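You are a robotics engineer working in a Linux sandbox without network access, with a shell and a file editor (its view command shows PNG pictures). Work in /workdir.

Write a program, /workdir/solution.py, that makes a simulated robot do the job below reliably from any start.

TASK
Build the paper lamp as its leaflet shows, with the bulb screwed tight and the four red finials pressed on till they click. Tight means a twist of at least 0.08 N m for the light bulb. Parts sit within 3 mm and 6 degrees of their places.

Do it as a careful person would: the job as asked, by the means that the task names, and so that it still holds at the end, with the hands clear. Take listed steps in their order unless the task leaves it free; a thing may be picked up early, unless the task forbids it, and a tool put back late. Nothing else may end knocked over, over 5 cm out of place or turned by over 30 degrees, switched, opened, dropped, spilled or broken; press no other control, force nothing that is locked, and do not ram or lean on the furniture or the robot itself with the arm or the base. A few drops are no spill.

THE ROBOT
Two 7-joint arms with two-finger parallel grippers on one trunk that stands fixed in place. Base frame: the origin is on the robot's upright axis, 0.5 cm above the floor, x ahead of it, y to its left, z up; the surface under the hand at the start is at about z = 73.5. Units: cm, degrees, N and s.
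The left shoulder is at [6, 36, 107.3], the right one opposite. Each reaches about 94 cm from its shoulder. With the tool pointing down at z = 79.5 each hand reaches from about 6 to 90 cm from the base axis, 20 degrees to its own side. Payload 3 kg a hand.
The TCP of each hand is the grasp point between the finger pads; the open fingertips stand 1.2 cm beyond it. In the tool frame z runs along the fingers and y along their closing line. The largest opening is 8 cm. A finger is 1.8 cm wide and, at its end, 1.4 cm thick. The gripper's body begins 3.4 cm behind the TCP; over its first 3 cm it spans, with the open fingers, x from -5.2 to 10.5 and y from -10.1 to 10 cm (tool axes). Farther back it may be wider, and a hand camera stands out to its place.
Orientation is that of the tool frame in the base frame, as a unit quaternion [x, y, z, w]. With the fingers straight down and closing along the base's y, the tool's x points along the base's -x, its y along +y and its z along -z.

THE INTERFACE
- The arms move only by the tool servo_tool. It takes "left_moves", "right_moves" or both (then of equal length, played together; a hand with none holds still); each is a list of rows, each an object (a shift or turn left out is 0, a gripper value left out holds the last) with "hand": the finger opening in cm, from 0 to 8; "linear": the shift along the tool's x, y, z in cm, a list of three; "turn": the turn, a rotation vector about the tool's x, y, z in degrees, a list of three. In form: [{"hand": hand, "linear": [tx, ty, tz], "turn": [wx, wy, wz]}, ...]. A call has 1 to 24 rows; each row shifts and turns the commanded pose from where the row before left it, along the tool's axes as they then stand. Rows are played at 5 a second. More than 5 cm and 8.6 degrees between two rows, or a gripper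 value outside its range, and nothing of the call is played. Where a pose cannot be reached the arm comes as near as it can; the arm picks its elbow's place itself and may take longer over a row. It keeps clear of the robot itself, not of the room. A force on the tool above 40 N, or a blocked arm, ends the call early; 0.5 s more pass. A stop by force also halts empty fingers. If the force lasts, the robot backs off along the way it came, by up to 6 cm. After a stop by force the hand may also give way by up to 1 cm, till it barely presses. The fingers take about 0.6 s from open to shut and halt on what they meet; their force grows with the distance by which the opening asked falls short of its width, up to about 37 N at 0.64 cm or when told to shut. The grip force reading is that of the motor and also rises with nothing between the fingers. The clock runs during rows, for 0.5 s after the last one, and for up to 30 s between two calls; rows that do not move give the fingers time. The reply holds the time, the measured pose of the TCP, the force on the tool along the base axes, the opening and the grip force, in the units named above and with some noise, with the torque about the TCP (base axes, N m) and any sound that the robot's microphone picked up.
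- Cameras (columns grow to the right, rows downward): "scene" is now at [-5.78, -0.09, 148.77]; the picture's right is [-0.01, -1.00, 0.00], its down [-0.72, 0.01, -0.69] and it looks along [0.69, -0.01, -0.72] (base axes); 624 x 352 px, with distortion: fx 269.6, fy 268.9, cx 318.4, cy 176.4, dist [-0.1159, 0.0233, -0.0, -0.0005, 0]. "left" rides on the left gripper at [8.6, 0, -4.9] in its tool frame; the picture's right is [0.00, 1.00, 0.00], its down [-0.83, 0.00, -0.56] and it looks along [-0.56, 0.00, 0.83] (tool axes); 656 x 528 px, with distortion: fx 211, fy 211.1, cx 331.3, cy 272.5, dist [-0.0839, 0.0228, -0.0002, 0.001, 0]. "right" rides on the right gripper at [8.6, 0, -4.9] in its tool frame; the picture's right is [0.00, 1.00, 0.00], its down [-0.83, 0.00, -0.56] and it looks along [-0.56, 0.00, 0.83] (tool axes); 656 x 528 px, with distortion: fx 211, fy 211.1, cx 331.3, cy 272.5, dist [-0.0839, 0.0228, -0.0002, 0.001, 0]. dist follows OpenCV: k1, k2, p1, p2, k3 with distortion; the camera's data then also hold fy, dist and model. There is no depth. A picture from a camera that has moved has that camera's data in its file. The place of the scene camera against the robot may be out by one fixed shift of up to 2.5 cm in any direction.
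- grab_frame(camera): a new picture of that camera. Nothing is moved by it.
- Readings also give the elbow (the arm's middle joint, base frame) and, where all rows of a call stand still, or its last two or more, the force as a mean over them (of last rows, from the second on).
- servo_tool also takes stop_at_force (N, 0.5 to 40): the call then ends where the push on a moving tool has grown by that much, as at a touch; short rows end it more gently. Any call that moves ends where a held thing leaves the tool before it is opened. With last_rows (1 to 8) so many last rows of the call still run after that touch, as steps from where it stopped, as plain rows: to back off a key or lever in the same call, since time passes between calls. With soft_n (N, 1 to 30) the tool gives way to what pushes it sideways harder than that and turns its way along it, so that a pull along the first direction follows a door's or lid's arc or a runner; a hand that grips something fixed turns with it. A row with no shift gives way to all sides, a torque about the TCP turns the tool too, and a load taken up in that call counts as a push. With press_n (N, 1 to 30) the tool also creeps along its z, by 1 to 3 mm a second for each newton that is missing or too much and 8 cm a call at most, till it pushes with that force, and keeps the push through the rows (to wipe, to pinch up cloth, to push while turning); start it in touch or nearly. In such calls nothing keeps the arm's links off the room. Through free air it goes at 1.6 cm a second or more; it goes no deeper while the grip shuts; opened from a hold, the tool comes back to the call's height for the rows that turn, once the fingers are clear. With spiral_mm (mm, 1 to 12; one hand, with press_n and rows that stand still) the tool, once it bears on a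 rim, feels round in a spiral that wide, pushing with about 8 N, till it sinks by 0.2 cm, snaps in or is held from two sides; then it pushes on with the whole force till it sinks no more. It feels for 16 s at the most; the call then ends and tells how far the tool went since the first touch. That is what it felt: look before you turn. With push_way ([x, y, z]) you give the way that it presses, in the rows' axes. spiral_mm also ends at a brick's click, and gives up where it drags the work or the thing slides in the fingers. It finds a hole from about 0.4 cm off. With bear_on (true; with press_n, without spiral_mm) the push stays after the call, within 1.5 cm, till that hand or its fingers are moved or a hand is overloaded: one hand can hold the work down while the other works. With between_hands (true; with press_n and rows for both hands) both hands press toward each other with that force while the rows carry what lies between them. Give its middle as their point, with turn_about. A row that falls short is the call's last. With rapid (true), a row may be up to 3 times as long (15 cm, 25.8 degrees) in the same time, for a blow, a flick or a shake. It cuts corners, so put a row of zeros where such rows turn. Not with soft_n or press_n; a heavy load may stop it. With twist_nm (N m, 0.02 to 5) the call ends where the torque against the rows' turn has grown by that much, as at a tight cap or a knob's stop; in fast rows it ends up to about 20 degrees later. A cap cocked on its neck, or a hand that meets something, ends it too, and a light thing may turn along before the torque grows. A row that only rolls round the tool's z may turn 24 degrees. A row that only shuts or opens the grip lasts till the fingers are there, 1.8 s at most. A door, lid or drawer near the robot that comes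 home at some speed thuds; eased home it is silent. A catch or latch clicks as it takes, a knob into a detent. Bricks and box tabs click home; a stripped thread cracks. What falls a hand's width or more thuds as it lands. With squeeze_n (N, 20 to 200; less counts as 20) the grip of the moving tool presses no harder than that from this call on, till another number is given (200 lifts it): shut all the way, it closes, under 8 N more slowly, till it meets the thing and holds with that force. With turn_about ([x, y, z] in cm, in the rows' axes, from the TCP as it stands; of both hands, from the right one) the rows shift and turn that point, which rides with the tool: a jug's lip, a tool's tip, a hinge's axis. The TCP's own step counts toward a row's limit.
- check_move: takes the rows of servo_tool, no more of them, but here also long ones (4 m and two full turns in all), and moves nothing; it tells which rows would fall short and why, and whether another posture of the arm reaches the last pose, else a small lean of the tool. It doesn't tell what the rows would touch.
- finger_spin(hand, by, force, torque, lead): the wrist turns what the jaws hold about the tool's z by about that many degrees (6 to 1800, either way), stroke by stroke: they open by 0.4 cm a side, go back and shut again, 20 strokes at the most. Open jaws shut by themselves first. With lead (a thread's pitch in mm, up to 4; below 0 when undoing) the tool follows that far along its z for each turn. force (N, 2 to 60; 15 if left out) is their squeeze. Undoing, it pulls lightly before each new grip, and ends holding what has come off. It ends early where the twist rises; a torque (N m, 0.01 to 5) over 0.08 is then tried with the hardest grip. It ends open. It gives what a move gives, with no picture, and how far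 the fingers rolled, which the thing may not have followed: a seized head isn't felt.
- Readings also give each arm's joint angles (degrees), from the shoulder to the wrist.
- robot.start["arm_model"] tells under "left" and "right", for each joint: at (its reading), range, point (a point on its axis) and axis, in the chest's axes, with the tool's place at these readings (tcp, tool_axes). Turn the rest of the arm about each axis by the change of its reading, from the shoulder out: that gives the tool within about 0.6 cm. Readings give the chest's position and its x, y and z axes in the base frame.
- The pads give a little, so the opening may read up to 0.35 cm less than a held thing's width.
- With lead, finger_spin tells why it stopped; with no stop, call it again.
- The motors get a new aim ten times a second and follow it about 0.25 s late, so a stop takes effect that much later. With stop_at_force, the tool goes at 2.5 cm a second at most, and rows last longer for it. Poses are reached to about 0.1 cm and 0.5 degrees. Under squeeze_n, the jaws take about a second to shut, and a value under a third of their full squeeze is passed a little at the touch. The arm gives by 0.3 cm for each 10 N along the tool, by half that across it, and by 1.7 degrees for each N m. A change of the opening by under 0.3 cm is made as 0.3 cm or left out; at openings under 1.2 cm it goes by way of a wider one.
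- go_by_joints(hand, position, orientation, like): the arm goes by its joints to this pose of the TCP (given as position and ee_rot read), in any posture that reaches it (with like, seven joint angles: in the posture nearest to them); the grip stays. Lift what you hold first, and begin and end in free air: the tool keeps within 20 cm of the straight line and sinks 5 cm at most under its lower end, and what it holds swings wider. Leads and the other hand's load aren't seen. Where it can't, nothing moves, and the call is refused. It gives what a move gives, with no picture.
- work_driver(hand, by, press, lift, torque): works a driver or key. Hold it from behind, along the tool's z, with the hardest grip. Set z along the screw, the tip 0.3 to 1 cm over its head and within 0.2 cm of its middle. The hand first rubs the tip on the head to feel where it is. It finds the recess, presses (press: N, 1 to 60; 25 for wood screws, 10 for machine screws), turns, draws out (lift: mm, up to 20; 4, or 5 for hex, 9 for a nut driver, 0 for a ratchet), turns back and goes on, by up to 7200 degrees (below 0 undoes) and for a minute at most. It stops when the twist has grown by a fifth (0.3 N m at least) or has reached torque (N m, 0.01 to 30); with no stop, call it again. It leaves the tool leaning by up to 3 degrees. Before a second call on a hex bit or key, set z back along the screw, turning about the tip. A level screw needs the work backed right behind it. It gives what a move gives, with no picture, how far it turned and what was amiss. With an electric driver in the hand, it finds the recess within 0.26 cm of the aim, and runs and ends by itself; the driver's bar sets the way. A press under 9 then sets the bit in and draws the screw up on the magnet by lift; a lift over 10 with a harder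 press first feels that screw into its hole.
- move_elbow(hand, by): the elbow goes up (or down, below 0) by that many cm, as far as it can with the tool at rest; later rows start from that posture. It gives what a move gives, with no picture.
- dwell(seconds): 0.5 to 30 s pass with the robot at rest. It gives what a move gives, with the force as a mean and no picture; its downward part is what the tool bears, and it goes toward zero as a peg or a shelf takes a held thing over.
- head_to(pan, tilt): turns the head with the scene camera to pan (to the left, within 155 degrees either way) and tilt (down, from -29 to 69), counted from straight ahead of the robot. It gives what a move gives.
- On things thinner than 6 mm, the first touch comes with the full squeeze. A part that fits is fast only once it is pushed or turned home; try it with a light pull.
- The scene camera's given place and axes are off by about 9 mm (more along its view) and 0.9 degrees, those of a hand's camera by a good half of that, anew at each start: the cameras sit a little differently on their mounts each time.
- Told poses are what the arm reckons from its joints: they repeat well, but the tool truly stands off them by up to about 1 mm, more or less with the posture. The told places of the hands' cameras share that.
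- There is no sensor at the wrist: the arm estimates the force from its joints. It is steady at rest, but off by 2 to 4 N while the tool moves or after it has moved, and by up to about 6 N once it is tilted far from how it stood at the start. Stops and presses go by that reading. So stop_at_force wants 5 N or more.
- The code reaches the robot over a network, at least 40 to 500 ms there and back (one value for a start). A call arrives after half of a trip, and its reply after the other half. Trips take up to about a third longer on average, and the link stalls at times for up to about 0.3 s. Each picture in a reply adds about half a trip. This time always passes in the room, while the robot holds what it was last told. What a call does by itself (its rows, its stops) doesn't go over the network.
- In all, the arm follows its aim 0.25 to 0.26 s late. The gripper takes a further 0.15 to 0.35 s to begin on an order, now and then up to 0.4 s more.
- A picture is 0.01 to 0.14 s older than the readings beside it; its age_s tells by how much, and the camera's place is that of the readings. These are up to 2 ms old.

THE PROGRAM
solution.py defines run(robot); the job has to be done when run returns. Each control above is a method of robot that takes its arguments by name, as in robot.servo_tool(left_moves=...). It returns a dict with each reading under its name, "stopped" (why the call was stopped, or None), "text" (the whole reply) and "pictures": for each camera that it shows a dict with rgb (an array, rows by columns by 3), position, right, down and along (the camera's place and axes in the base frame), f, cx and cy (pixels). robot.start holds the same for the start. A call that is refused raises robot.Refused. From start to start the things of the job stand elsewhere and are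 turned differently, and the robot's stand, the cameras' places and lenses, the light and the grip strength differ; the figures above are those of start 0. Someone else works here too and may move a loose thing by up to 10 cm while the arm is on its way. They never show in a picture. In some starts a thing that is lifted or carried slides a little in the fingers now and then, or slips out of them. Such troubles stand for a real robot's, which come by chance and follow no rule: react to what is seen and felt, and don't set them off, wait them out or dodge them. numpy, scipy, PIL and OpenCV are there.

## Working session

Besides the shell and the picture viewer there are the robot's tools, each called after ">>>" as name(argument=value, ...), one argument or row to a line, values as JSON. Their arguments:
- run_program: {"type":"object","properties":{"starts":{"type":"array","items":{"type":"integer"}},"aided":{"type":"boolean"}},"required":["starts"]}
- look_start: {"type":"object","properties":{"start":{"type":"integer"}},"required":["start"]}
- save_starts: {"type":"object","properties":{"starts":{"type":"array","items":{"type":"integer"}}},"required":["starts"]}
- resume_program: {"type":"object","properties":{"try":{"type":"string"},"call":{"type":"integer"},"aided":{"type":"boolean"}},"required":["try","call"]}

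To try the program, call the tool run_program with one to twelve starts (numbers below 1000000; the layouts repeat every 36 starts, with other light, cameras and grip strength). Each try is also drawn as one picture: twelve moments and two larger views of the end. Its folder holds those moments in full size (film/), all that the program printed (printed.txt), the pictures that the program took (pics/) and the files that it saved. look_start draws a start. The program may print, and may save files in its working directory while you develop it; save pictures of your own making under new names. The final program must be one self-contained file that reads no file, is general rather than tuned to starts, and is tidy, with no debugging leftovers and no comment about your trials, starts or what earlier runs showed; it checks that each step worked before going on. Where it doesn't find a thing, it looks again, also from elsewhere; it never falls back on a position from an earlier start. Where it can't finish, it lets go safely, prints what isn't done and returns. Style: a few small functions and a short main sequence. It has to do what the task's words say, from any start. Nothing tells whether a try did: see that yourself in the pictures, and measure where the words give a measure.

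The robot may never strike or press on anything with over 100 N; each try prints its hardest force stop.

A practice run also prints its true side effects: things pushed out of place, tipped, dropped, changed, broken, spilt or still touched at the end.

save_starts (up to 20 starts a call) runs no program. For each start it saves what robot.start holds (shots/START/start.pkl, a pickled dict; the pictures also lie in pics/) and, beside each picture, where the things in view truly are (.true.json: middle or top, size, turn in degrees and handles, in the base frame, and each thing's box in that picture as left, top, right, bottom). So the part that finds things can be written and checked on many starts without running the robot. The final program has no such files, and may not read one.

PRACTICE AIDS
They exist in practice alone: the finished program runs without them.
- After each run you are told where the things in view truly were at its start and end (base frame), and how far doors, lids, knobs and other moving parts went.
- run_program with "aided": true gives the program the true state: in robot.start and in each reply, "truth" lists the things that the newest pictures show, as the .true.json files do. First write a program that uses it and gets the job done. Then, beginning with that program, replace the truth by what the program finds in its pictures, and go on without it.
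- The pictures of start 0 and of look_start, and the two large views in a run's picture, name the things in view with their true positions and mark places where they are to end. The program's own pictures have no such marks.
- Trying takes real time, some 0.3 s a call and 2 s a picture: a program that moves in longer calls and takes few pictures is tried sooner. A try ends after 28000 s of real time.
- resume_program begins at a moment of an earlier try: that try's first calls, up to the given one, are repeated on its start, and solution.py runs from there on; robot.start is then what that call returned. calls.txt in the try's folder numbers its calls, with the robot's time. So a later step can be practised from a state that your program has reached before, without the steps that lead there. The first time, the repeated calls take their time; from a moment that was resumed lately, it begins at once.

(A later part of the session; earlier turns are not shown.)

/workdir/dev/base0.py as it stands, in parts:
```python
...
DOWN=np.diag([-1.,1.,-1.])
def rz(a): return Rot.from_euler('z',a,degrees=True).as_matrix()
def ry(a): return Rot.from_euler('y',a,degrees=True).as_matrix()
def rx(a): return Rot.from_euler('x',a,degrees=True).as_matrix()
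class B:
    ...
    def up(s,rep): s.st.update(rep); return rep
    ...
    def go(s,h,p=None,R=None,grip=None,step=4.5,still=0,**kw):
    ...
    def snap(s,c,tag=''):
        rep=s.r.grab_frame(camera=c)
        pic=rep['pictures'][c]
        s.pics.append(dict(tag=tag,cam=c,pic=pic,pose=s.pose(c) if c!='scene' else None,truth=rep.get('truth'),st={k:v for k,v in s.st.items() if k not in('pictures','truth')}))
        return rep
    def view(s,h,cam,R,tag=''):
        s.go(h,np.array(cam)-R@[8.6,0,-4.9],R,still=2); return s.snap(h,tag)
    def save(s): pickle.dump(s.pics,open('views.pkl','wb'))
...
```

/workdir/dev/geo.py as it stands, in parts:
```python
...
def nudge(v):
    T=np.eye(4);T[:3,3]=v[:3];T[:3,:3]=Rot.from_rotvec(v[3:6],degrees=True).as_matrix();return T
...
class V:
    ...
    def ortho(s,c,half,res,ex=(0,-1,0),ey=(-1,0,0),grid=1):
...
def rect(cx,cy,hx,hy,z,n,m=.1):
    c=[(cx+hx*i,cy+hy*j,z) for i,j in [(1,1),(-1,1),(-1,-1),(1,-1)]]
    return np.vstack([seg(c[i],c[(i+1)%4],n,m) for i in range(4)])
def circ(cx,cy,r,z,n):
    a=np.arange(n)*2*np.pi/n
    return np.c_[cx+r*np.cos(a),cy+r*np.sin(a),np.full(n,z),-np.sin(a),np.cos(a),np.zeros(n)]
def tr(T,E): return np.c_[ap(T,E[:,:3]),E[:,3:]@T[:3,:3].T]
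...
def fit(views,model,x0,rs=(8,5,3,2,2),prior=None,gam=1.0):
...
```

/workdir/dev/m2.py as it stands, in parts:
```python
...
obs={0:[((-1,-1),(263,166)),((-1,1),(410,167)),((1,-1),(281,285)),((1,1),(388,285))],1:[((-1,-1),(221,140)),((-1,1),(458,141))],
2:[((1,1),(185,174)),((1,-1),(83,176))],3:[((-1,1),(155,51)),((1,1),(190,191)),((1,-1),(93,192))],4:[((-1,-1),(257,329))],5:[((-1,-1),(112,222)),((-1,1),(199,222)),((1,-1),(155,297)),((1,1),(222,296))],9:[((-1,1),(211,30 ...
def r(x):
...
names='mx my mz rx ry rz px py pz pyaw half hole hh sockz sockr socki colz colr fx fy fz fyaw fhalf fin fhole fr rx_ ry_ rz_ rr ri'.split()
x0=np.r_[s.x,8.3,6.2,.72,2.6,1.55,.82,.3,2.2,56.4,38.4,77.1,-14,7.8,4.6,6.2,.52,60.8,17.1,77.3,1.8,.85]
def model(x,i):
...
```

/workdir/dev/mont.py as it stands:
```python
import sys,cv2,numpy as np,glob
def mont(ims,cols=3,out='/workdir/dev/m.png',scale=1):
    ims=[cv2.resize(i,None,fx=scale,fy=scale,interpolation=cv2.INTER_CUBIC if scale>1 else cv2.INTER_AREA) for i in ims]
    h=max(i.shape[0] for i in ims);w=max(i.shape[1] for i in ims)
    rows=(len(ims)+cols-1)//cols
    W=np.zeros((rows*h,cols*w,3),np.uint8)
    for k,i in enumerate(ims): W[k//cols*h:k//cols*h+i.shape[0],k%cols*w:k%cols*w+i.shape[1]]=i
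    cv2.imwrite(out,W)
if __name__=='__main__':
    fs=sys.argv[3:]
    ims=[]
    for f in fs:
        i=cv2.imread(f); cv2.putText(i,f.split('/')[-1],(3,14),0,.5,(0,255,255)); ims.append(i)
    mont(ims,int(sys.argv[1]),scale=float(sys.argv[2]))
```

View /workdir/dev/m.png

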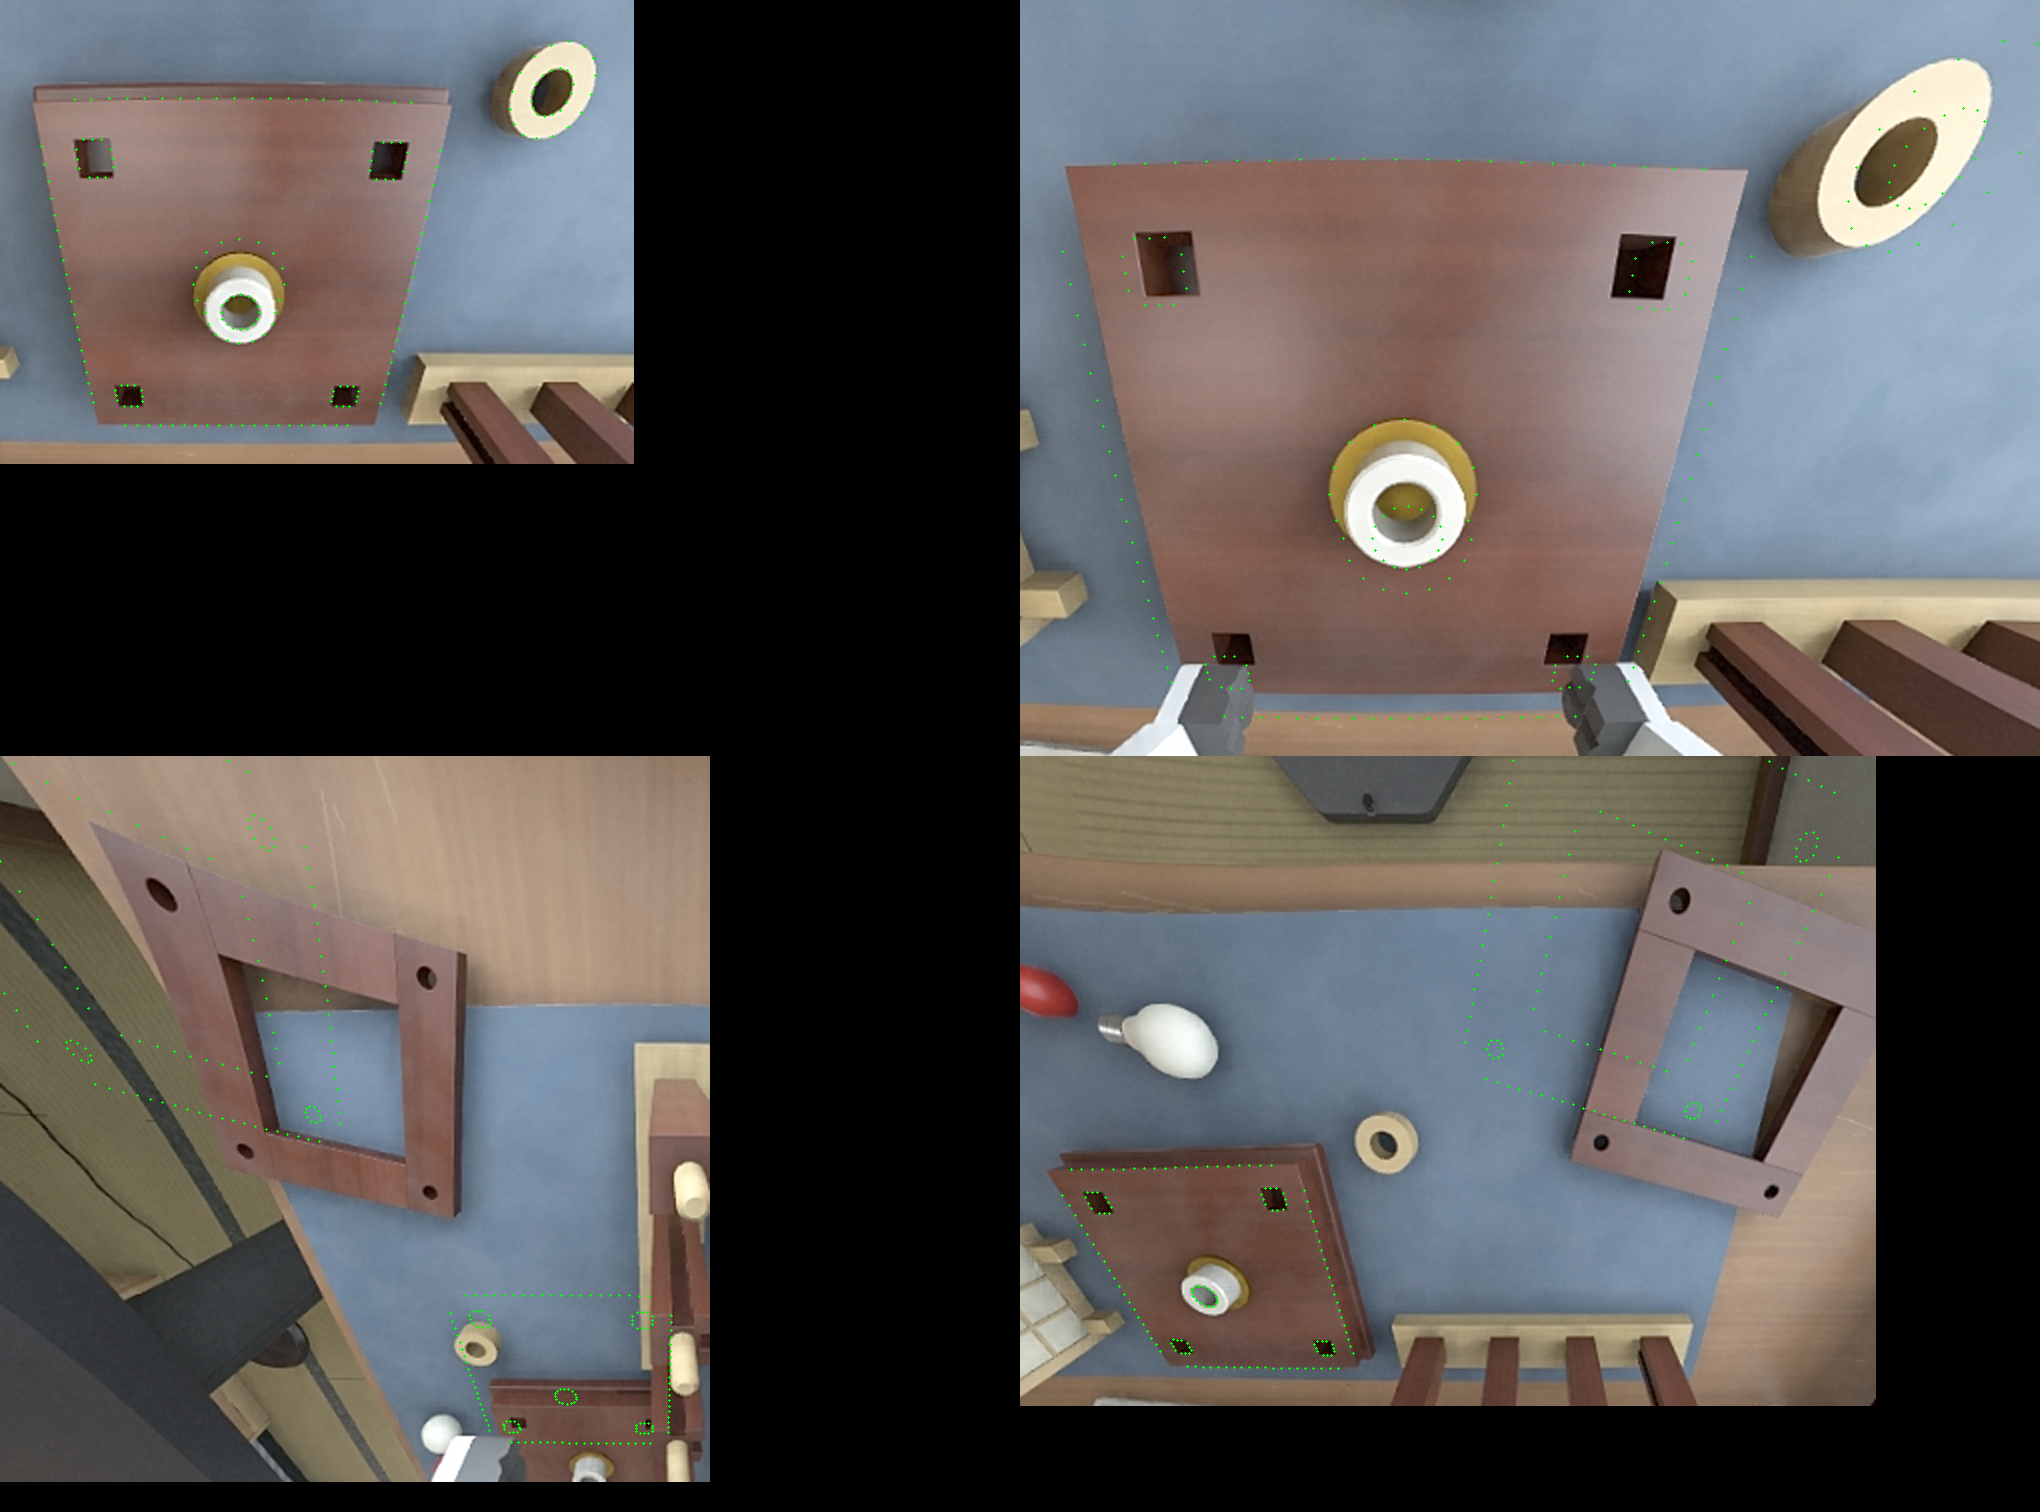

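```bash
cd /workdir/dev && sed -i 's/4:\[((-1,-1),(257,329))\]/4:[((-1,1),(257,329))]/; s/8.3,6.2,.72,2.6,1.55,.82/8.4,6.2,.73,2.0,1.55,.86/' m2.py && python3 m2.py
```

```text
[ 0.111  0.391 -0.056  0.878  0.425 -0.021 70.205  4.184 78.629 -0.151] 2.9784067746452365
[[60.968 17.66  77.3  ]]
med res 0.2013908424177043 1680
{'mx': 0.042, 'my': -0.228, 'mz': -0.596, 'rx': 0.631, 'ry': 0.348, 'rz': 0.034, 'px': 69.457, 'py': 4.06, 'pz': 78.764, 'pyaw': -0.287, 'half': 8.393, 'hole': 6.197, 'hh': 0.75, 'sockz': 1.932, 'sockr': 1.578, 'socki': 0.883, 'colz': 0.372, 'colr': 2.2, 'fx': 56.09, 'fy': 38.89, 'fz': 76.949, 'fyaw': -14.45, 'fhalf': 7.725, 'fin': 4.611, 'fhole': 6.171, 'fr': 0.536, 'rx_': 60.505, 'ry_': 17.594, 'rz_': 77.1, 'rr': 1.801, 'ri': 0.893}
med res 0.22209363294578344 1744
{'mx': 0.066, 'my': -0.227, 'mz': -0.6, 'rx': 0.636, 'ry': 0.345, 'rz': 0.039, 'px': 69.46, 'py': 4.078, 'pz': 78.76, 'pyaw': -0.31, 'half': 8.399, 'hole': 6.201, 'hh': 0.733, 'sockz': 1.933, 'sockr': 1.597, 'socki': 0.868, 'colz': 0.362, 'colr': 2.203, 'fx': 56.089, 'fy': 38.913, 'fz': 76.928, 'fyaw': -14.486, 'fhalf': 7.74, 'fin': 4.602, 'fhole': 6.181, 'fr': 0.516, 'rx_': 60.505, 'ry_': 17.617, 'rz_': 77.105, 'rr': 1.807, 'ri': 0.883}
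```

View /workdir/dev/m.png

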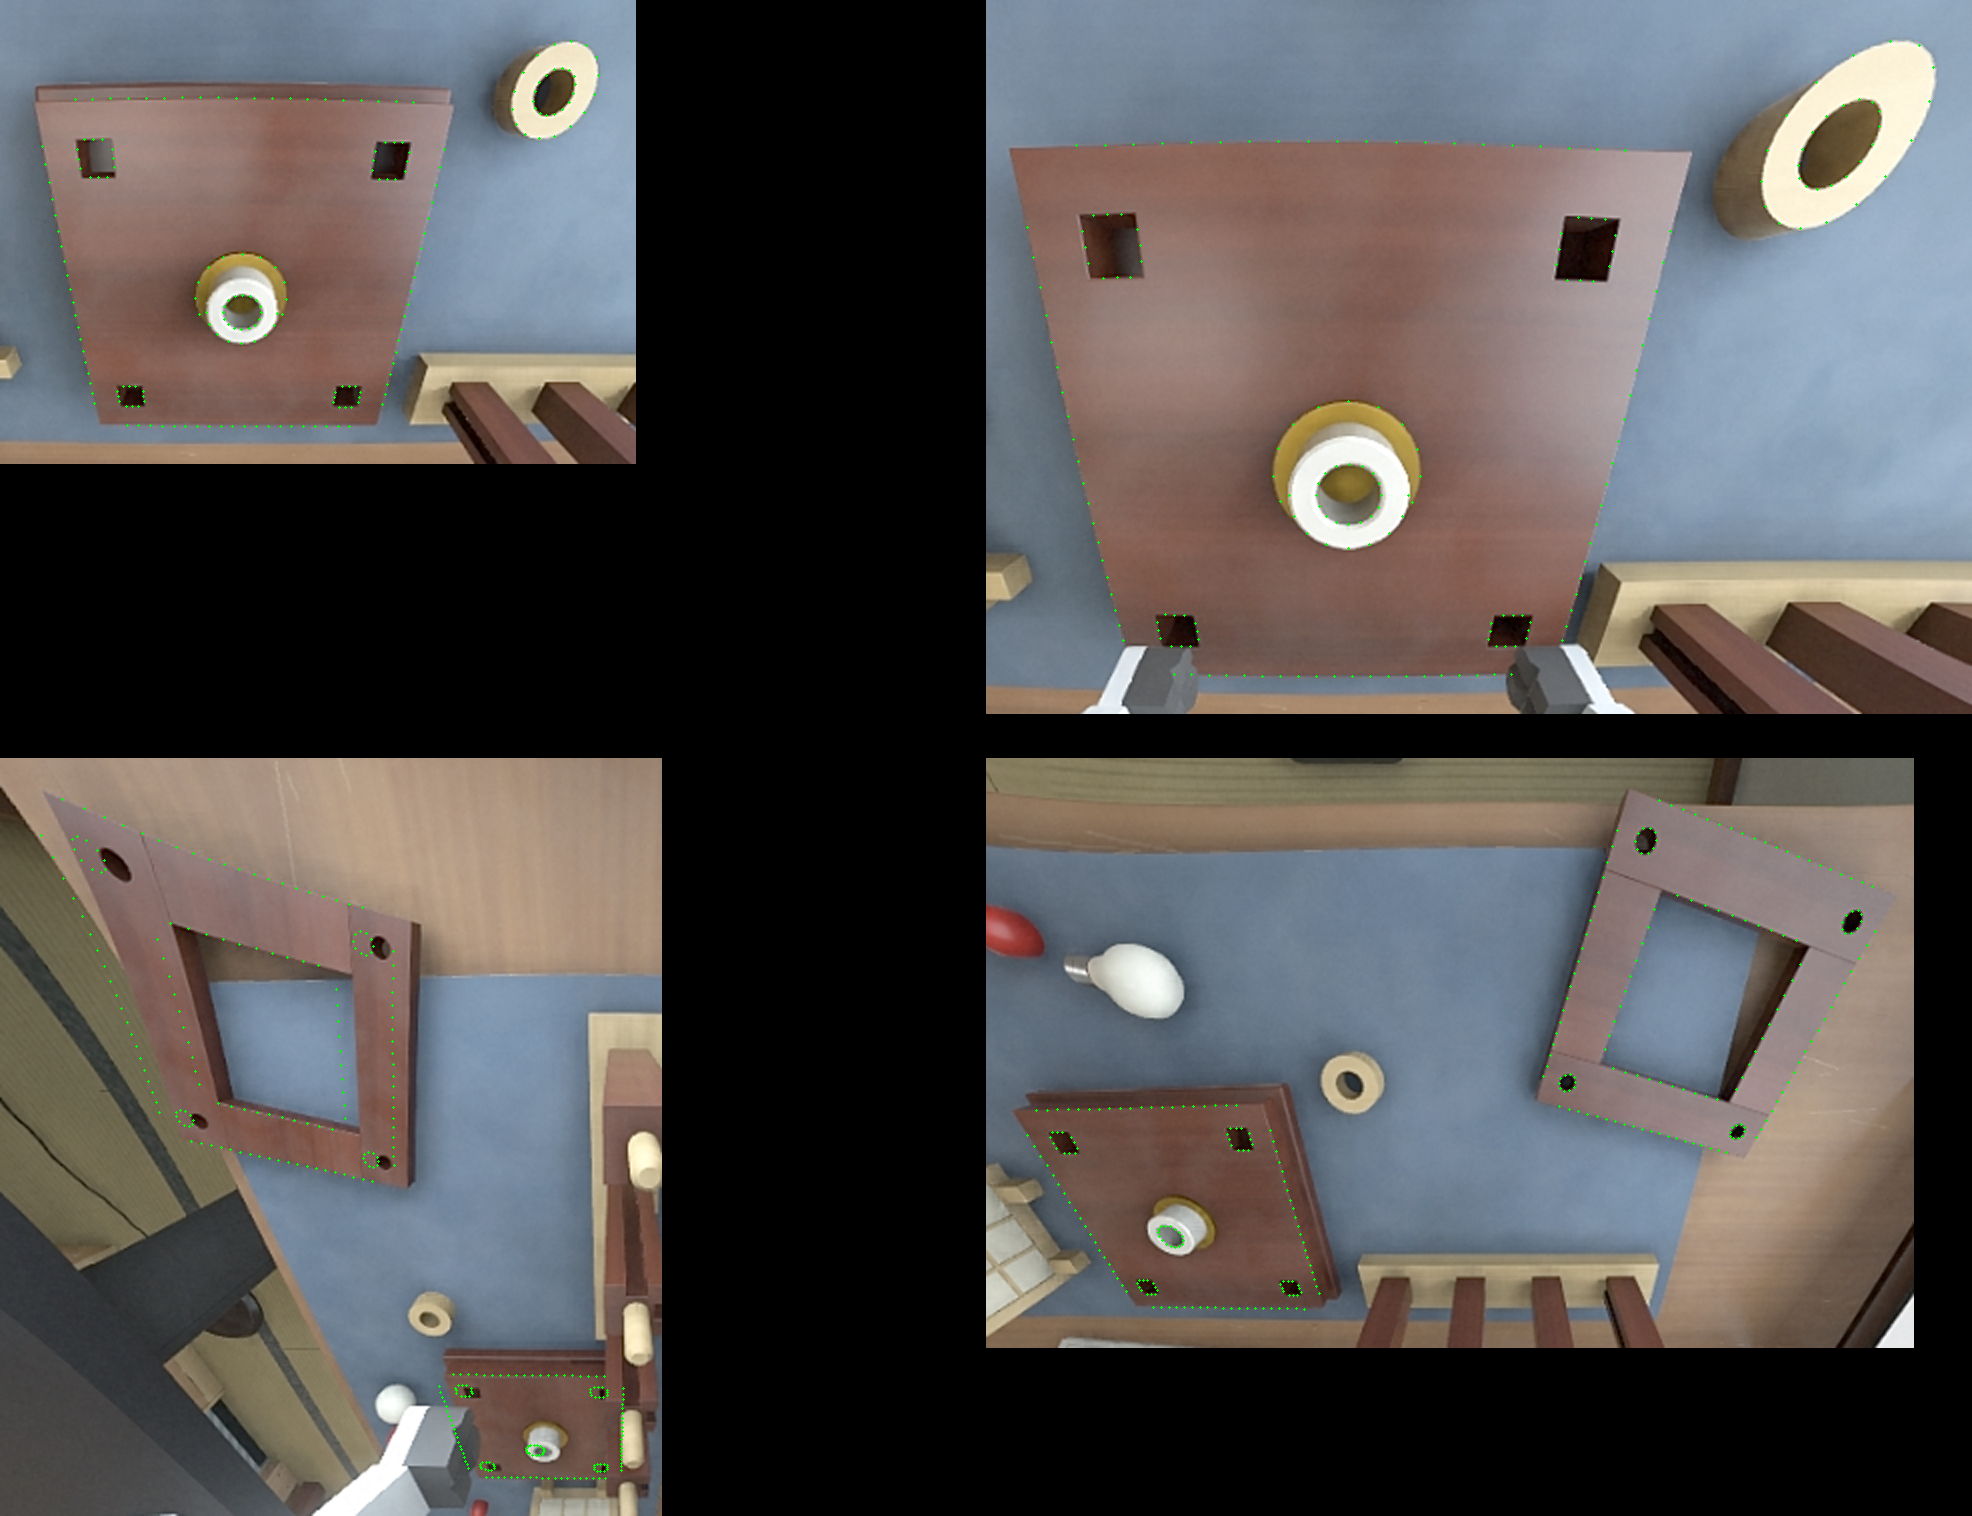

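```bash
cd /workdir && cat dev/base0.py > solution.py; cat >> solution.py <<'E'
def run(robot):
    b=B(robot)
    P=np.array([69.8,3.6,75.7])
    t=time.time()
    b.go('right',[45,-40,105],DOWN)
    for h,s in(('left',1),('right',-1)):
        for yaw,lean,roll,z in[(0,0,0,22),(80,0,0,22),(-90,0,0,22),(-170,0,0,22),(-90,0,0,22),(0,-25,0,22),(0,0,20,24),(0,0,-20,24),(0,0,0,12)]:
            R=rz(yaw*s)@ry(lean)@rx(roll)@DOWN
            p=P+[0,0,3]-R[:,2]*(z-3)+R[:,0]*1
            b.go(h,p,R,still=2);b.snap(h,'cal')
            print(b.st[h+'_joint angles'],b.st.get(h+" joints allow a turn about the tool's z of"))
        b.go(h,P+[0,0,28],DOWN)
        b.go(h,[45,40*s,105],DOWN)
    # post
    b.go('left',[77.35,17.9,100],DOWN,grip=4.5)
    b.go('left',[77.35,17.9,91.6],DOWN,stop_at_force=8);b.snap('left','post0')
    r=b.go('left',grip=0,still=3);b.snap('left','post1')
    b.go('left',[77.35,17.9,100],DOWN)
    b.go('left',[70,12,105],DOWN)
    b.go('left',[55,10,105],DOWN,still=2);b.snap('left','post2')
    Ro=rz(90)@ry(-40)@DOWN
    b.view('right',[55,-20,105],Ro,'side')
    b.view('right',[55,-5,92],rz(90)@ry(-20)@DOWN,'side')
    b.view('right',[55,-20,105],Ro,'side')
    b.go('left',[55,10,105],rz(-90)@DOWN,still=2);b.snap('right','side')
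    b.go('left',[55,10,105],rz(-180)@DOWN,still=2);b.snap('right','side')
    b.go('left',[55,10,105],rz(-90)@DOWN,still=2)
    b.go('left',[55,15,105],rz(-90)@ry(-80)@DOWN,still=2);b.snap('right','side')
    b.go('left',[55,10,105],DOWN,still=2)
    b.go('right',[45,-40,105],DOWN)
    H=P+[-6.2,6.2,0]
    b.go('left',H+[0,0,21],DOWN,still=2);b.snap('left','post3')
    r=b.go('left',H+[0,0,17],DOWN,step=.25,stop_at_force=6);print(r['text']);b.snap('left','post4')
    r=b.up(robot.servo_tool(left_moves=[{}]*3,press_n=12,spiral_mm=3));print(r['text'],r.keys());b.snap('left','post5')
    b.go('left',grip=5,still=3)
    b.go('left',H+[0,0,28],DOWN,still=2);print(b.snap('left','post6')['truth'])
    b.save(); print(time.time()-t)
E
```

```text
(no output)
```

>>> run_program(
  starts=[1],
  aided=true,
)

```text
start 1: the program ran to its end; ended at 148 s after 74 calls; force stops 0; side effects: none; picture: runs/005_start1/film.png
truly, at the start (base frame, cm): lamp plinth middle [69.8, 3.6, 78.3], turned -90.0 degrees; grooved post middle [77.4, 36.5, 85.2], turned -90.0 degrees; grooved post middle [77.4, 30.3, 85.2], turned 0.0 degrees; grooved post middle [77.4, 24.1, 85.2], turned 0.0 degrees; grooved post middle [77.3, 17.9, 85.2], turned -90.0 degrees; paper panel middle [71.7, -13.2, 83.2], turned 180.0 degrees; paper panel middle [71.7, -18.8, 83.2], turned 180.0 degrees; paper panel middle [71.6, -24.4, 83.2], turned 180.0 degrees; paper panel middle [71.6, -30.0, 83.2], turned 180.0 degrees; top frame middle [56.4, 38.4, 76.4], turned -104.0 degrees; light bulb middle [54.4, 4.8, 77.2], turned -100.0 degrees; red finial middle [65.4, -33.1, 76.9], turned -62.0 degrees; red finial middle [52.3, -1.1, 76.9], turned -148.0 degrees; red finial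 middle [58.5, -17.1, 76.9], turned -54.0 degrees; red finial middle [80.2, -26.4, 76.9], turned 44.0 degrees; blue work board middle [65.8, 3.6, 76.0], turned -90.0 degrees
truly, at the end (base frame, cm): lamp plinth middle [69.8, 3.6, 78.3], turned -90.0 degrees; grooved post middle [77.4, 36.5, 85.2], turned -90.0 degrees; grooved post middle [77.4, 30.3, 85.2], turned 0.0 degrees; grooved post middle [77.4, 24.1, 85.2], turned 0.0 degrees; grooved post middle [63.6, 9.8, 86.9], turned -91.0 degrees; paper panel middle [71.7, -13.2, 83.2], turned 180.0 degrees; paper panel middle [71.7, -18.8, 83.2], turned 180.0 degrees; paper panel middle [71.6, -24.4, 83.2], turned 180.0 degrees; paper panel middle [71.6, -30.0, 83.2], turned 180.0 degrees; top frame middle [56.4, 38.4, 76.4], turned -104.0 degrees; light bulb middle [56.1, 4.2, 77.2], turned -32.0 degrees; red finial middle [65.4, -33.1, 76.9], turned -62.0 degrees; red finial middle [52.3, -1.2, 76.9], turned -148.0 degrees; red finial middle [58.5, -17.1, 76.9], turned -54.0 degrees; blue work board middle [65.8, 3.6, 76.0], turned -90.0 degrees; folded yellow t-shirt middle [66.6, -58.3, 77.9], turned -89.0 degrees
he first touch', 'chest position', 'chest axes', 'head pan, tilt', 'truth', 'pictures'])
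go left [63.73  9.6  93.41] err [-0.02  0.01  0.  ] [ 0.11 -0.12 -0.  ] F [1.0, -0.6, 0.7] w 4.97 None t 146.1 []
go left [ 63.6   9.8 103.7] err [-0.08  0.   -0.38] [-0.69  0.34  0.8 ] F [1.0, -0.4, -0.2] w 4.97 None t 147.9 []
[{'name': 'lamp plinth', 'centre': [69.8, 3.6, 78.3], 'size': [18.0, 18.0, 5.3], 'yaw': -90.0, 'tilt': 0, 'foot_top_z': [75.7, 81.0]}, {'name': 'grooved post', 'centre': [77.4, 36.5, 85.2], 'size': [2.4, 2.4, 18.9], 'yaw': -90.0, 'tilt': 0, 'foot_top_z': [75.8, 94.7]}, {'name': 'grooved post', 'centre': [77.4, 30.3, 85.2], 'size': [2.4, 2.4, 18.9], 'yaw': 0.0, 'tilt': 0, 'foot_top_z': [75.8, 94.7]}, {'name': 'grooved post', 'centre': [77.4, 24.1, 85.2], 'size': [2.4, 2.4, 18.9], 'yaw': 0.0, 'tilt': 0, 'foot_top_z': [75.8, 94.7]}, {'name': 'grooved post', 'centre': [63.6, 9.8, 86.9], 'size': [2.4, 2.4, 18.9], 'yaw': -91.0, 'tilt': 0, 'foot_top_z': [77.5, 96.4]}, {'name': 'paper panel', 'centre': [71.7, -13.2, 83.2], 'size': [10.9, 0.6, 14.9], 'yaw': 180.0, 'tilt': 2, 'foot_top_z': [75.7, 90.6]}, {'name': 'paper panel', 'centre': [71.7, -18.8, 83.2], 'size': [10.9, 0.6, 14.9], 'yaw': 180.0, 'tilt': 2, 'foot_top_z': [75.7, 90.6]}, {'name': 'paper panel', 'centre': [71.6, -24.4, 83.2], 'size': [10.9, 0.6, 14.9], 'yaw': 180.0, 'tilt': 2, 'foot_top_z': [75.7, 90.6]}, {'name': 'paper panel', 'centre': [71.6, -30.0, 83.2], 'size': [10.9, 0.6, 14.9], 'yaw': 180.0, 'tilt': 2, 'foot_top_z': [75.7, 90.6]}, {'name': 'top frame', 'centre': [56.4, 38.4, 76.4], 'size': [15.6, 15.6, 1.4], 'yaw': -104.0, 'tilt': 0, 'foot_top_z': [75.7, 77.1]}, {'name': 'light bulb', 'centre': [56.1, 4.2, 77.2], 'size': [3.7, 3.7, 6.6], 'yaw': -32.0, 'tilt': 76, 'foot_top_z': [74.1, 80.3]}, {'name': 'red finial', 'centre': [65.4, -33.1, 76.9], 'size': [2.2, 2.2, 2.5], 'yaw': -62.0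, 'tilt': 0, 'foot_top_z': [75.7, 78.2]}, {'name': 'red finial', 'centre': [52.3, -1.2, 76.9], 'size': [2.2, 2.2, 2.5], 'yaw': -148.0, 'tilt': 0, 'foot_top_z': [75.7, 78.2]}, {'name': 'red finial', 'centre': [58.5, -17.1, 76.9], 'size': [2.2, 2.2, 2.5], 'yaw': -54.0, 'tilt': 0, 'foot_top_z': [75.7, 78.2]}, {'name': 'blue work board', 'centre': [65.8, 3.6, 76.0], 'size': [76.0, 34.0, 2.5], 'yaw': -90.0, 'tilt': 0, 'foot_top_z': [74.8, 77.3]}, {'name': 'folded yellow t-shirt', 'centre': [66.6, -58.3, 77.9], 'size': [18.9, 22.9, 2.1], 'yaw': -89.0, 'tilt': 0, 'foot_top_z': [76.6, 79.1]}]
175.89645075798035
```

```bash
cd /workdir && grep -v -E '^(left|right)_|^chest|^head|^\[\{' runs/005_start1/printed.txt | cut -c1-420 | sed -n '2,20p;42,200p'; python3 dev/mont.py 4 0.75 $(ls runs/005_start1/pics/*.png | tail -12)
```

```text
go left [68.8  3.6 97.7] err [-0.01 -0.01 -0.07] [0.11 0.11 0.  ] F [1.0, 0.8, 0.8] w 7.99 None t 4.8 []
[18.2, 33.6, 11.5, 85.1, -7.2, 62.1, 31.3] [260.0, -100.0]
go left [69.63  2.62 97.7 ] err [-0.02  0.    0.11] [-0.16  0.01 -0.23] F [0.5, 0.0, 0.4] w 7.99 None t 8.4 []
[29.0, 35.3, -1.7, 81.3, 1.3, 63.3, 106.9] [340.0, -20.0]
go left [69.8  4.6 97.7] err [-0.04  0.02  0.09] [0.16 0.   0.32] F [0.6, -1.1, -0.1] w 7.99 None t 14.3 []
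[7.3, 36.3, 24.7, 83.5, -16.2, 63.8, -54.8] [170.0, -190.0]
go left [70.78  3.77 97.7 ] err [ 0.01 -0.03  0.03] [ 0.03 -0.34 -0.02] F [0.4, 0.2, 0.2] w 7.99 None t 18.0 []
[-1.1, 42.8, 38.6, 78.7, -27.6, 67.7, -129.6] [90.0, -270.0]
go left [69.8  4.6 97.7] err [-0.04  0.03 -0.02] [-0.16 -0.   -0.32] F [0.6, -0.3, -0.1] w 7.99 None t 21.6 []
[6.5, 36.5, 25.7, 83.6, -16.7, 63.7, -55.1] [170.0, -190.0]
go left [60.86  3.6  95.5 ] err [ 0.02 -0.05  0.07] [0.2  0.04 0.16] F [-0.3, 0.3, -0.4] w 7.99 None t 25.5 []
[30.3, 16.5, 0.5, 121.1, -32.7, 24.2, 58.8] [280.0, -120.0]
go left [68.8  -3.58 98.43] err [-0.02  0.04 -0.01] [ 0.04 -0.05 -0.36] F [2.5, 0.3, 0.2] w 7.99 None t 27.9 []
[34.6, 53.3, 4.1, 48.6, -19.1, 90.6, 39.0] [250.0, -80.0]
go left [68.8  10.78 98.43] err [-0.06  0.01 -0.06] [-0.28 -0.01  0.58] F [0.3, -1.8, 0.0] w 7.99 None t 30.6 []
[2.7, 25.1, 17.5, 101.2, 15.7, 49.2, 9.0] [260.0, -120.0]
go left [68.8  3.6 87.7] err [-0.1  -0.02 -0.05] [ 0.11  0.   -0.23] F [1.1, -0.2, 0.5] w 7.99 None t 32.6 []
[21.2, 40.5, 7.6, 88.6, -6.4, 51.3, 30.7] [260.0, -110.0]
go left [ 69.8   3.6 103.7] err [0.04 0.02 0.01] [ 0.11  0.   -0.23] F [1.4, -1.0, 0.0] w 7.99 None t 34.5 []
go left [ 77.35  17.9  100.  ] err [ 0.01 -0.02 -0.01] [0.   0.34 0.11] F [1.4, -1.4, -1.4] w 4.5 None t 76.9 []
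go left [77.35 17.9  91.6 ] err [0.14 0.03 0.11] [ 0.   -0.23  0.11] F [1.3, 0.6, -0.5] w 4.5 None t 81.0 []
go left [77.49 17.93 91.71] err [0.   0.   0.03] [ 0.   -0.11 -0.  ] F [1.4, 0.5, -0.5] w 2.38 None t 83.3 []
go left [ 77.35  17.9  100.  ] err [-0.11  0.07 -0.1 ] [ 0.    0.   -0.34] F [1.6, 0.0, -1.5] w 2.38 None t 84.8 []
go left [ 70.  12. 105.] err [0.02 0.01 0.01] [-0.11 -0.11  0.23] F [1.0, 0.5, -2.2] w 2.38 None t 86.1 []
go left [ 55.  10. 105.] err [-0.02 -0.01 -0.04] [ 0.23  0.11 -0.23] F [0.2, 0.1, 0.1] w 2.38 None t 88.0 []
go right [ 55.   -10.26 106.77] err [ 0.13 -0.06  0.08] [ 0.28 -0.02 -0.18] F [-2.3, -0.1, -1.3] w 7.99 None t 92.1 []
go right [55.    4.76 90.34] err [ 0.04 -2.95  3.16] [3.75 0.08 0.01] F [-0.9, -2.5, 0.6] w 7.99 None t 94.3 []
go right [ 55.   -10.26 106.77] err [-0.08 -0.08  0.03] [-0.34 -0.28 -0.19] F [-1.8, 0.7, -1.7] w 7.99 None t 96.8 []
go left [ 55.  10. 105.] err [ 0.03 -0.06 -0.01] [-0.16 -0.16  0.49] F [1.8, -0.5, -1.6] w 2.38 None t 100.6 []
go left [ 55.  10. 105.] err [0.03 0.04 0.08] [-0.23  0.34 -0.  ] F [1.1, -1.3, -0.7] w 2.38 None t 104.5 []
go left [ 55.  10. 105.] err [-0.02  0.06 -0.11] [ 0.08 -0.08 -0.16] F [1.1, -0.6, -0.9] w 2.38 None t 108.5 []
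go left [ 55.  15. 105.] err [-0.04 -0.05  0.  ] [ 0.21  0.01 -0.11] F [-1.4, -0.9, -1.8] w 2.38 None t 111.8 []
go left [ 55.  10. 105.] err [0.04 0.   0.11] [-0.23 -0.34  0.23] F [0.9, -0.7, -0.9] w 2.38 None t 116.3 []
go right [ 45. -40. 105.] err [-0.05 -0.06  0.11] [-0.23  0.    0.  ] F [-1.1, 1.2, -1.9] w 7.99 None t 119.6 []
go left [63.6  9.8 96.7] err [-0.04  0.03 -0.11] [ 0.11  0.11 -0.23] F [2.2, -0.5, 0.1] w 2.38 None t 121.5 []
go left [63.6  9.8 92.7] err [-0.01 -0.02  0.75] [ 0.11  0.11 -0.23] F [0.4, -1.1, 0.7] w 2.38 stopped in row 16 (left hand): the force on the tool changed by as much as was asked; the commanded pose now lies on the row's line, as far along as the tool got t 125.8 []
clock: 125.8
left joints allow a turn about the tool's z of: [260.0, -100.0]
stopped in row 16 (left hand): the force on the tool changed by as much as was asked; the commanded pose now lies on the row's line, as far along as the tool got
clock: 143.4
left joints allow a turn about the tool's z of: [260.0, -100.0]
the left tool went since the first touch: [0.06, -0.17, -0.02]
go left [63.73  9.6  93.41] err [-0.02  0.01  0.  ] [ 0.11 -0.12 -0.  ] F [1.0, -0.6, 0.7] w 4.97 None t 146.1 []
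go left [ 63.6   9.8 103.7] err [-0.08  0.   -0.38] [-0.69  0.34  0.8 ] F [1.0, -0.4, -0.2] w 4.97 None t 147.9 []
175.89645075798035
```

View /workdir/dev/m.png

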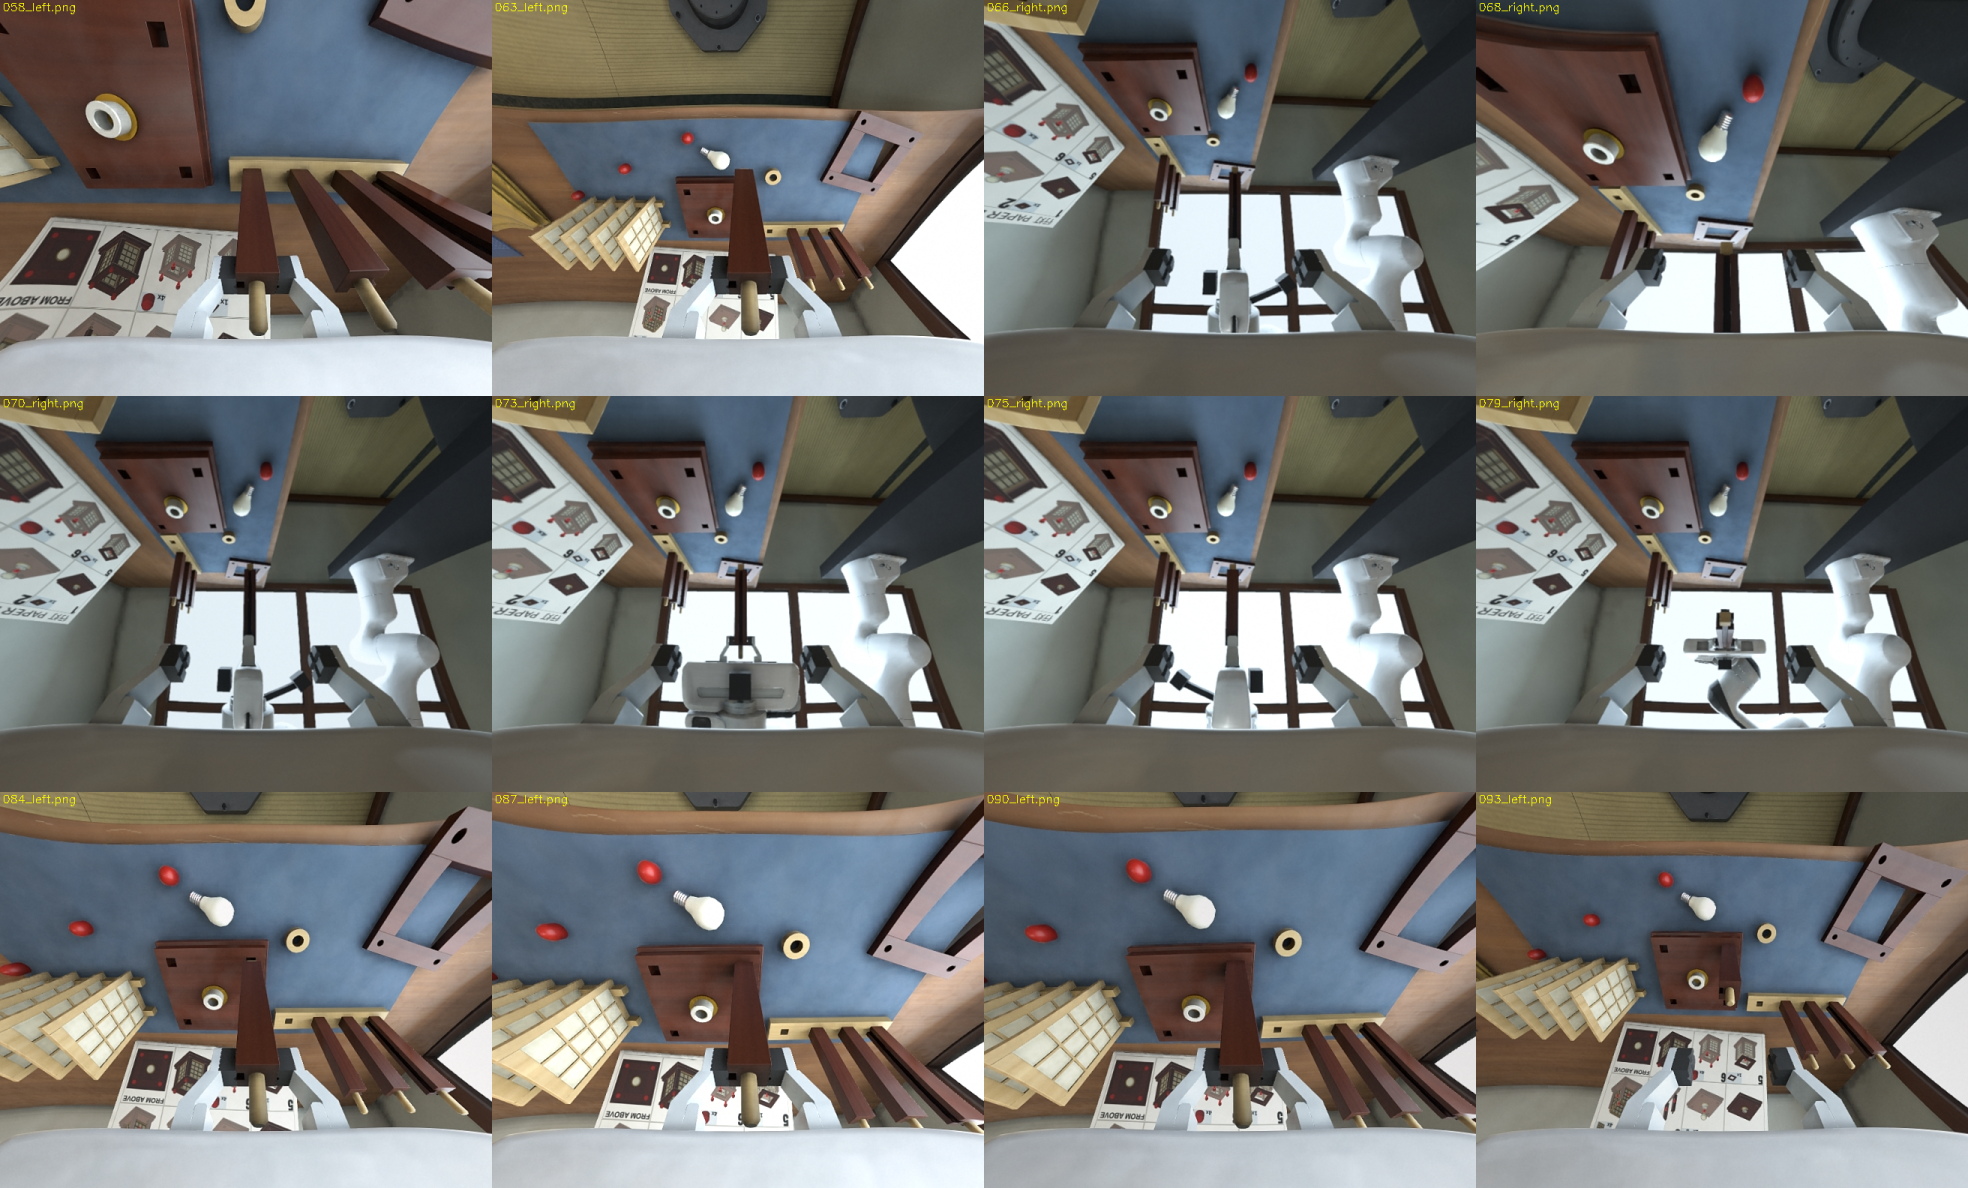

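```bash
cd /workdir/dev && cat > m3.py <<'E'
from geo import *
np.set_printoptions(precision=3,suppress=True,linewidth=200)
D=pickle.load(open('/workdir/runs/005_start1/views.pkl','rb'))
print([(d['st']['clock'],t['centre'][:2],t['yaw']) for d in D for t in d['truth'] if 'bulb' in t['name']])
E0=np.vstack([rect(0,0,8.4,8.4,0,20),circ(0,0,.87,1.93,16)]+[rect(a*6.2,b*6.2,.735,.735,0,3,.25) for a in(-1,1) for b in(-1,1)])
Ms={}
for h in('left','right'):
    Vs=[V(d['pic']) for d in D if d['cam']==h and d['tag']=='cal']
    def model(x,i): return tr(nudge([*x[6:9],0,0,x[9]]),E0),nudge(x[:6])
    x=fit(Vs,model,np.r_[[0]*6,69.8,3.6,79,0],(10,8,6,4,3,2,2,1.5))
    print(h,x)
    Ms[h]=nudge(x[:6])
    for v in Vs:
        y=fit([v],lambda y,i:(tr(nudge([*(x[6:9]+y[:3]),0,0,x[9]+y[3]]),E0),nudge(x[:6])),np.zeros(4),(3,2,1.5))
        print('   ',y)
pickle.dump(Ms,open('M5.pkl','wb'))
S=[d for d in D if d['tag']=='side']
ims=[]
for k in(0,3,4):
    d=S[k];v=V(d['pic']);v.M=Ms['right'];p=np.array(d['st']['left_position'])
    ims.append(v.ortho(p+[0,0,0],18,.04,(-1,0,0),(0,0,-1)))
d=S[1];v=V(d['pic']);v.M=Ms['right'];p=np.array(d['st']['left_position'])
ims.append(v.ortho(p+[0,0,-15],4.5,.01,(-1,0,0),(0,0,-1),grid=.5))
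mont(ims,2)
E
python3 m3.py | grep -v '^med'
```

```text
[(4.8, [54.4, 4.8], -100.0), (8.4, [54.4, 4.8], -100.0), (14.3, [54.4, 4.8], -100.0), (18.0, [54.4, 4.8], -100.0), (21.6, [54.4, 4.8], -100.0), (25.5, [54.4, 4.8], -100.0), (27.9, [54.4, 4.8], -100.0), (30.6, [54.4, 4.8], -100.0), (32.6, [54.4, 4.8], -100.0), (40.9, [54.4, 4.8], -100.0), (44.6, [54.4, 4.8], -100.0), (50.5, [54.4, 4.8], -100.0), (54.1, [54.4, 4.8], -100.0), (57.8, [54.4, 4.8], -100.0), (61.6, [54.4, 4.8], -100.0), (64.1, [54.4, 4.8], -100.0), (66.7, [54.4, 4.8], -100.0), (69.2, [54.4, 4.8], -100.0), (81.0, [54.4, 4.8], -100.0), (83.3, [56.1, 4.2], -32.0), (88.0, [56.1, 4.2], -32.0), (92.1, [56.1, 4.2], -32.0), (94.3, [56.1, 4.2], -32.0), (96.8, [56.1, 4.2], -32.0), (100.6, [56.1, 4.2], -32.0), (104.5, [56.1, 4.2], -32.0), (111.8, [56.1, 4.2], -32.0), (121.5, [56.1, 4.2], -32.0), (125.8, [56.1, 4.2], -32.0), (143.4, [56.1, 4.2], -32.0), (147.9, [56.1, 4.2], -32.0)]
left [-0.374  0.055 -0.597  0.539  0.208  0.161 69.736  3.591 78.878 -0.435]
    [ 0.009 -0.009 -0.034  0.032]
    [-0.011  0.028 -0.019 -0.01 ]
    [0.002 0.054 0.053 0.015]
    [-0.027 -0.035 -0.059  0.03 ]
    [ 0.003  0.045  0.06  -0.05 ]
    [ 0.026 -0.007 -0.048 -0.014]
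    [ 0.059  0.032 -0.072 -0.042]
    [ 0.01  -0.009  0.02   0.003]
    [-0.007 -0.011  0.009  0.012]
right [ 0.017  0.254 -0.262 -0.377 -0.136 -0.007 69.764  3.574 78.95  -0.706]
    [ 0.022 -0.013 -0.062 -0.019]
    [-0.017  0.083  0.126  0.037]
    [ 0.006  0.007 -0.01  -0.036]
    [-0.046 -0.016 -0.08   0.049]
    [-0.012  0.004 -0.001  0.005]
    [-0.002 -0.028 -0.013  0.082]
    [ 0.017  0.013 -0.017 -0.06 ]
    [ 0.03  -0.017 -0.017  0.086]
    [-0.011 -0.001  0.012 -0.013]
```

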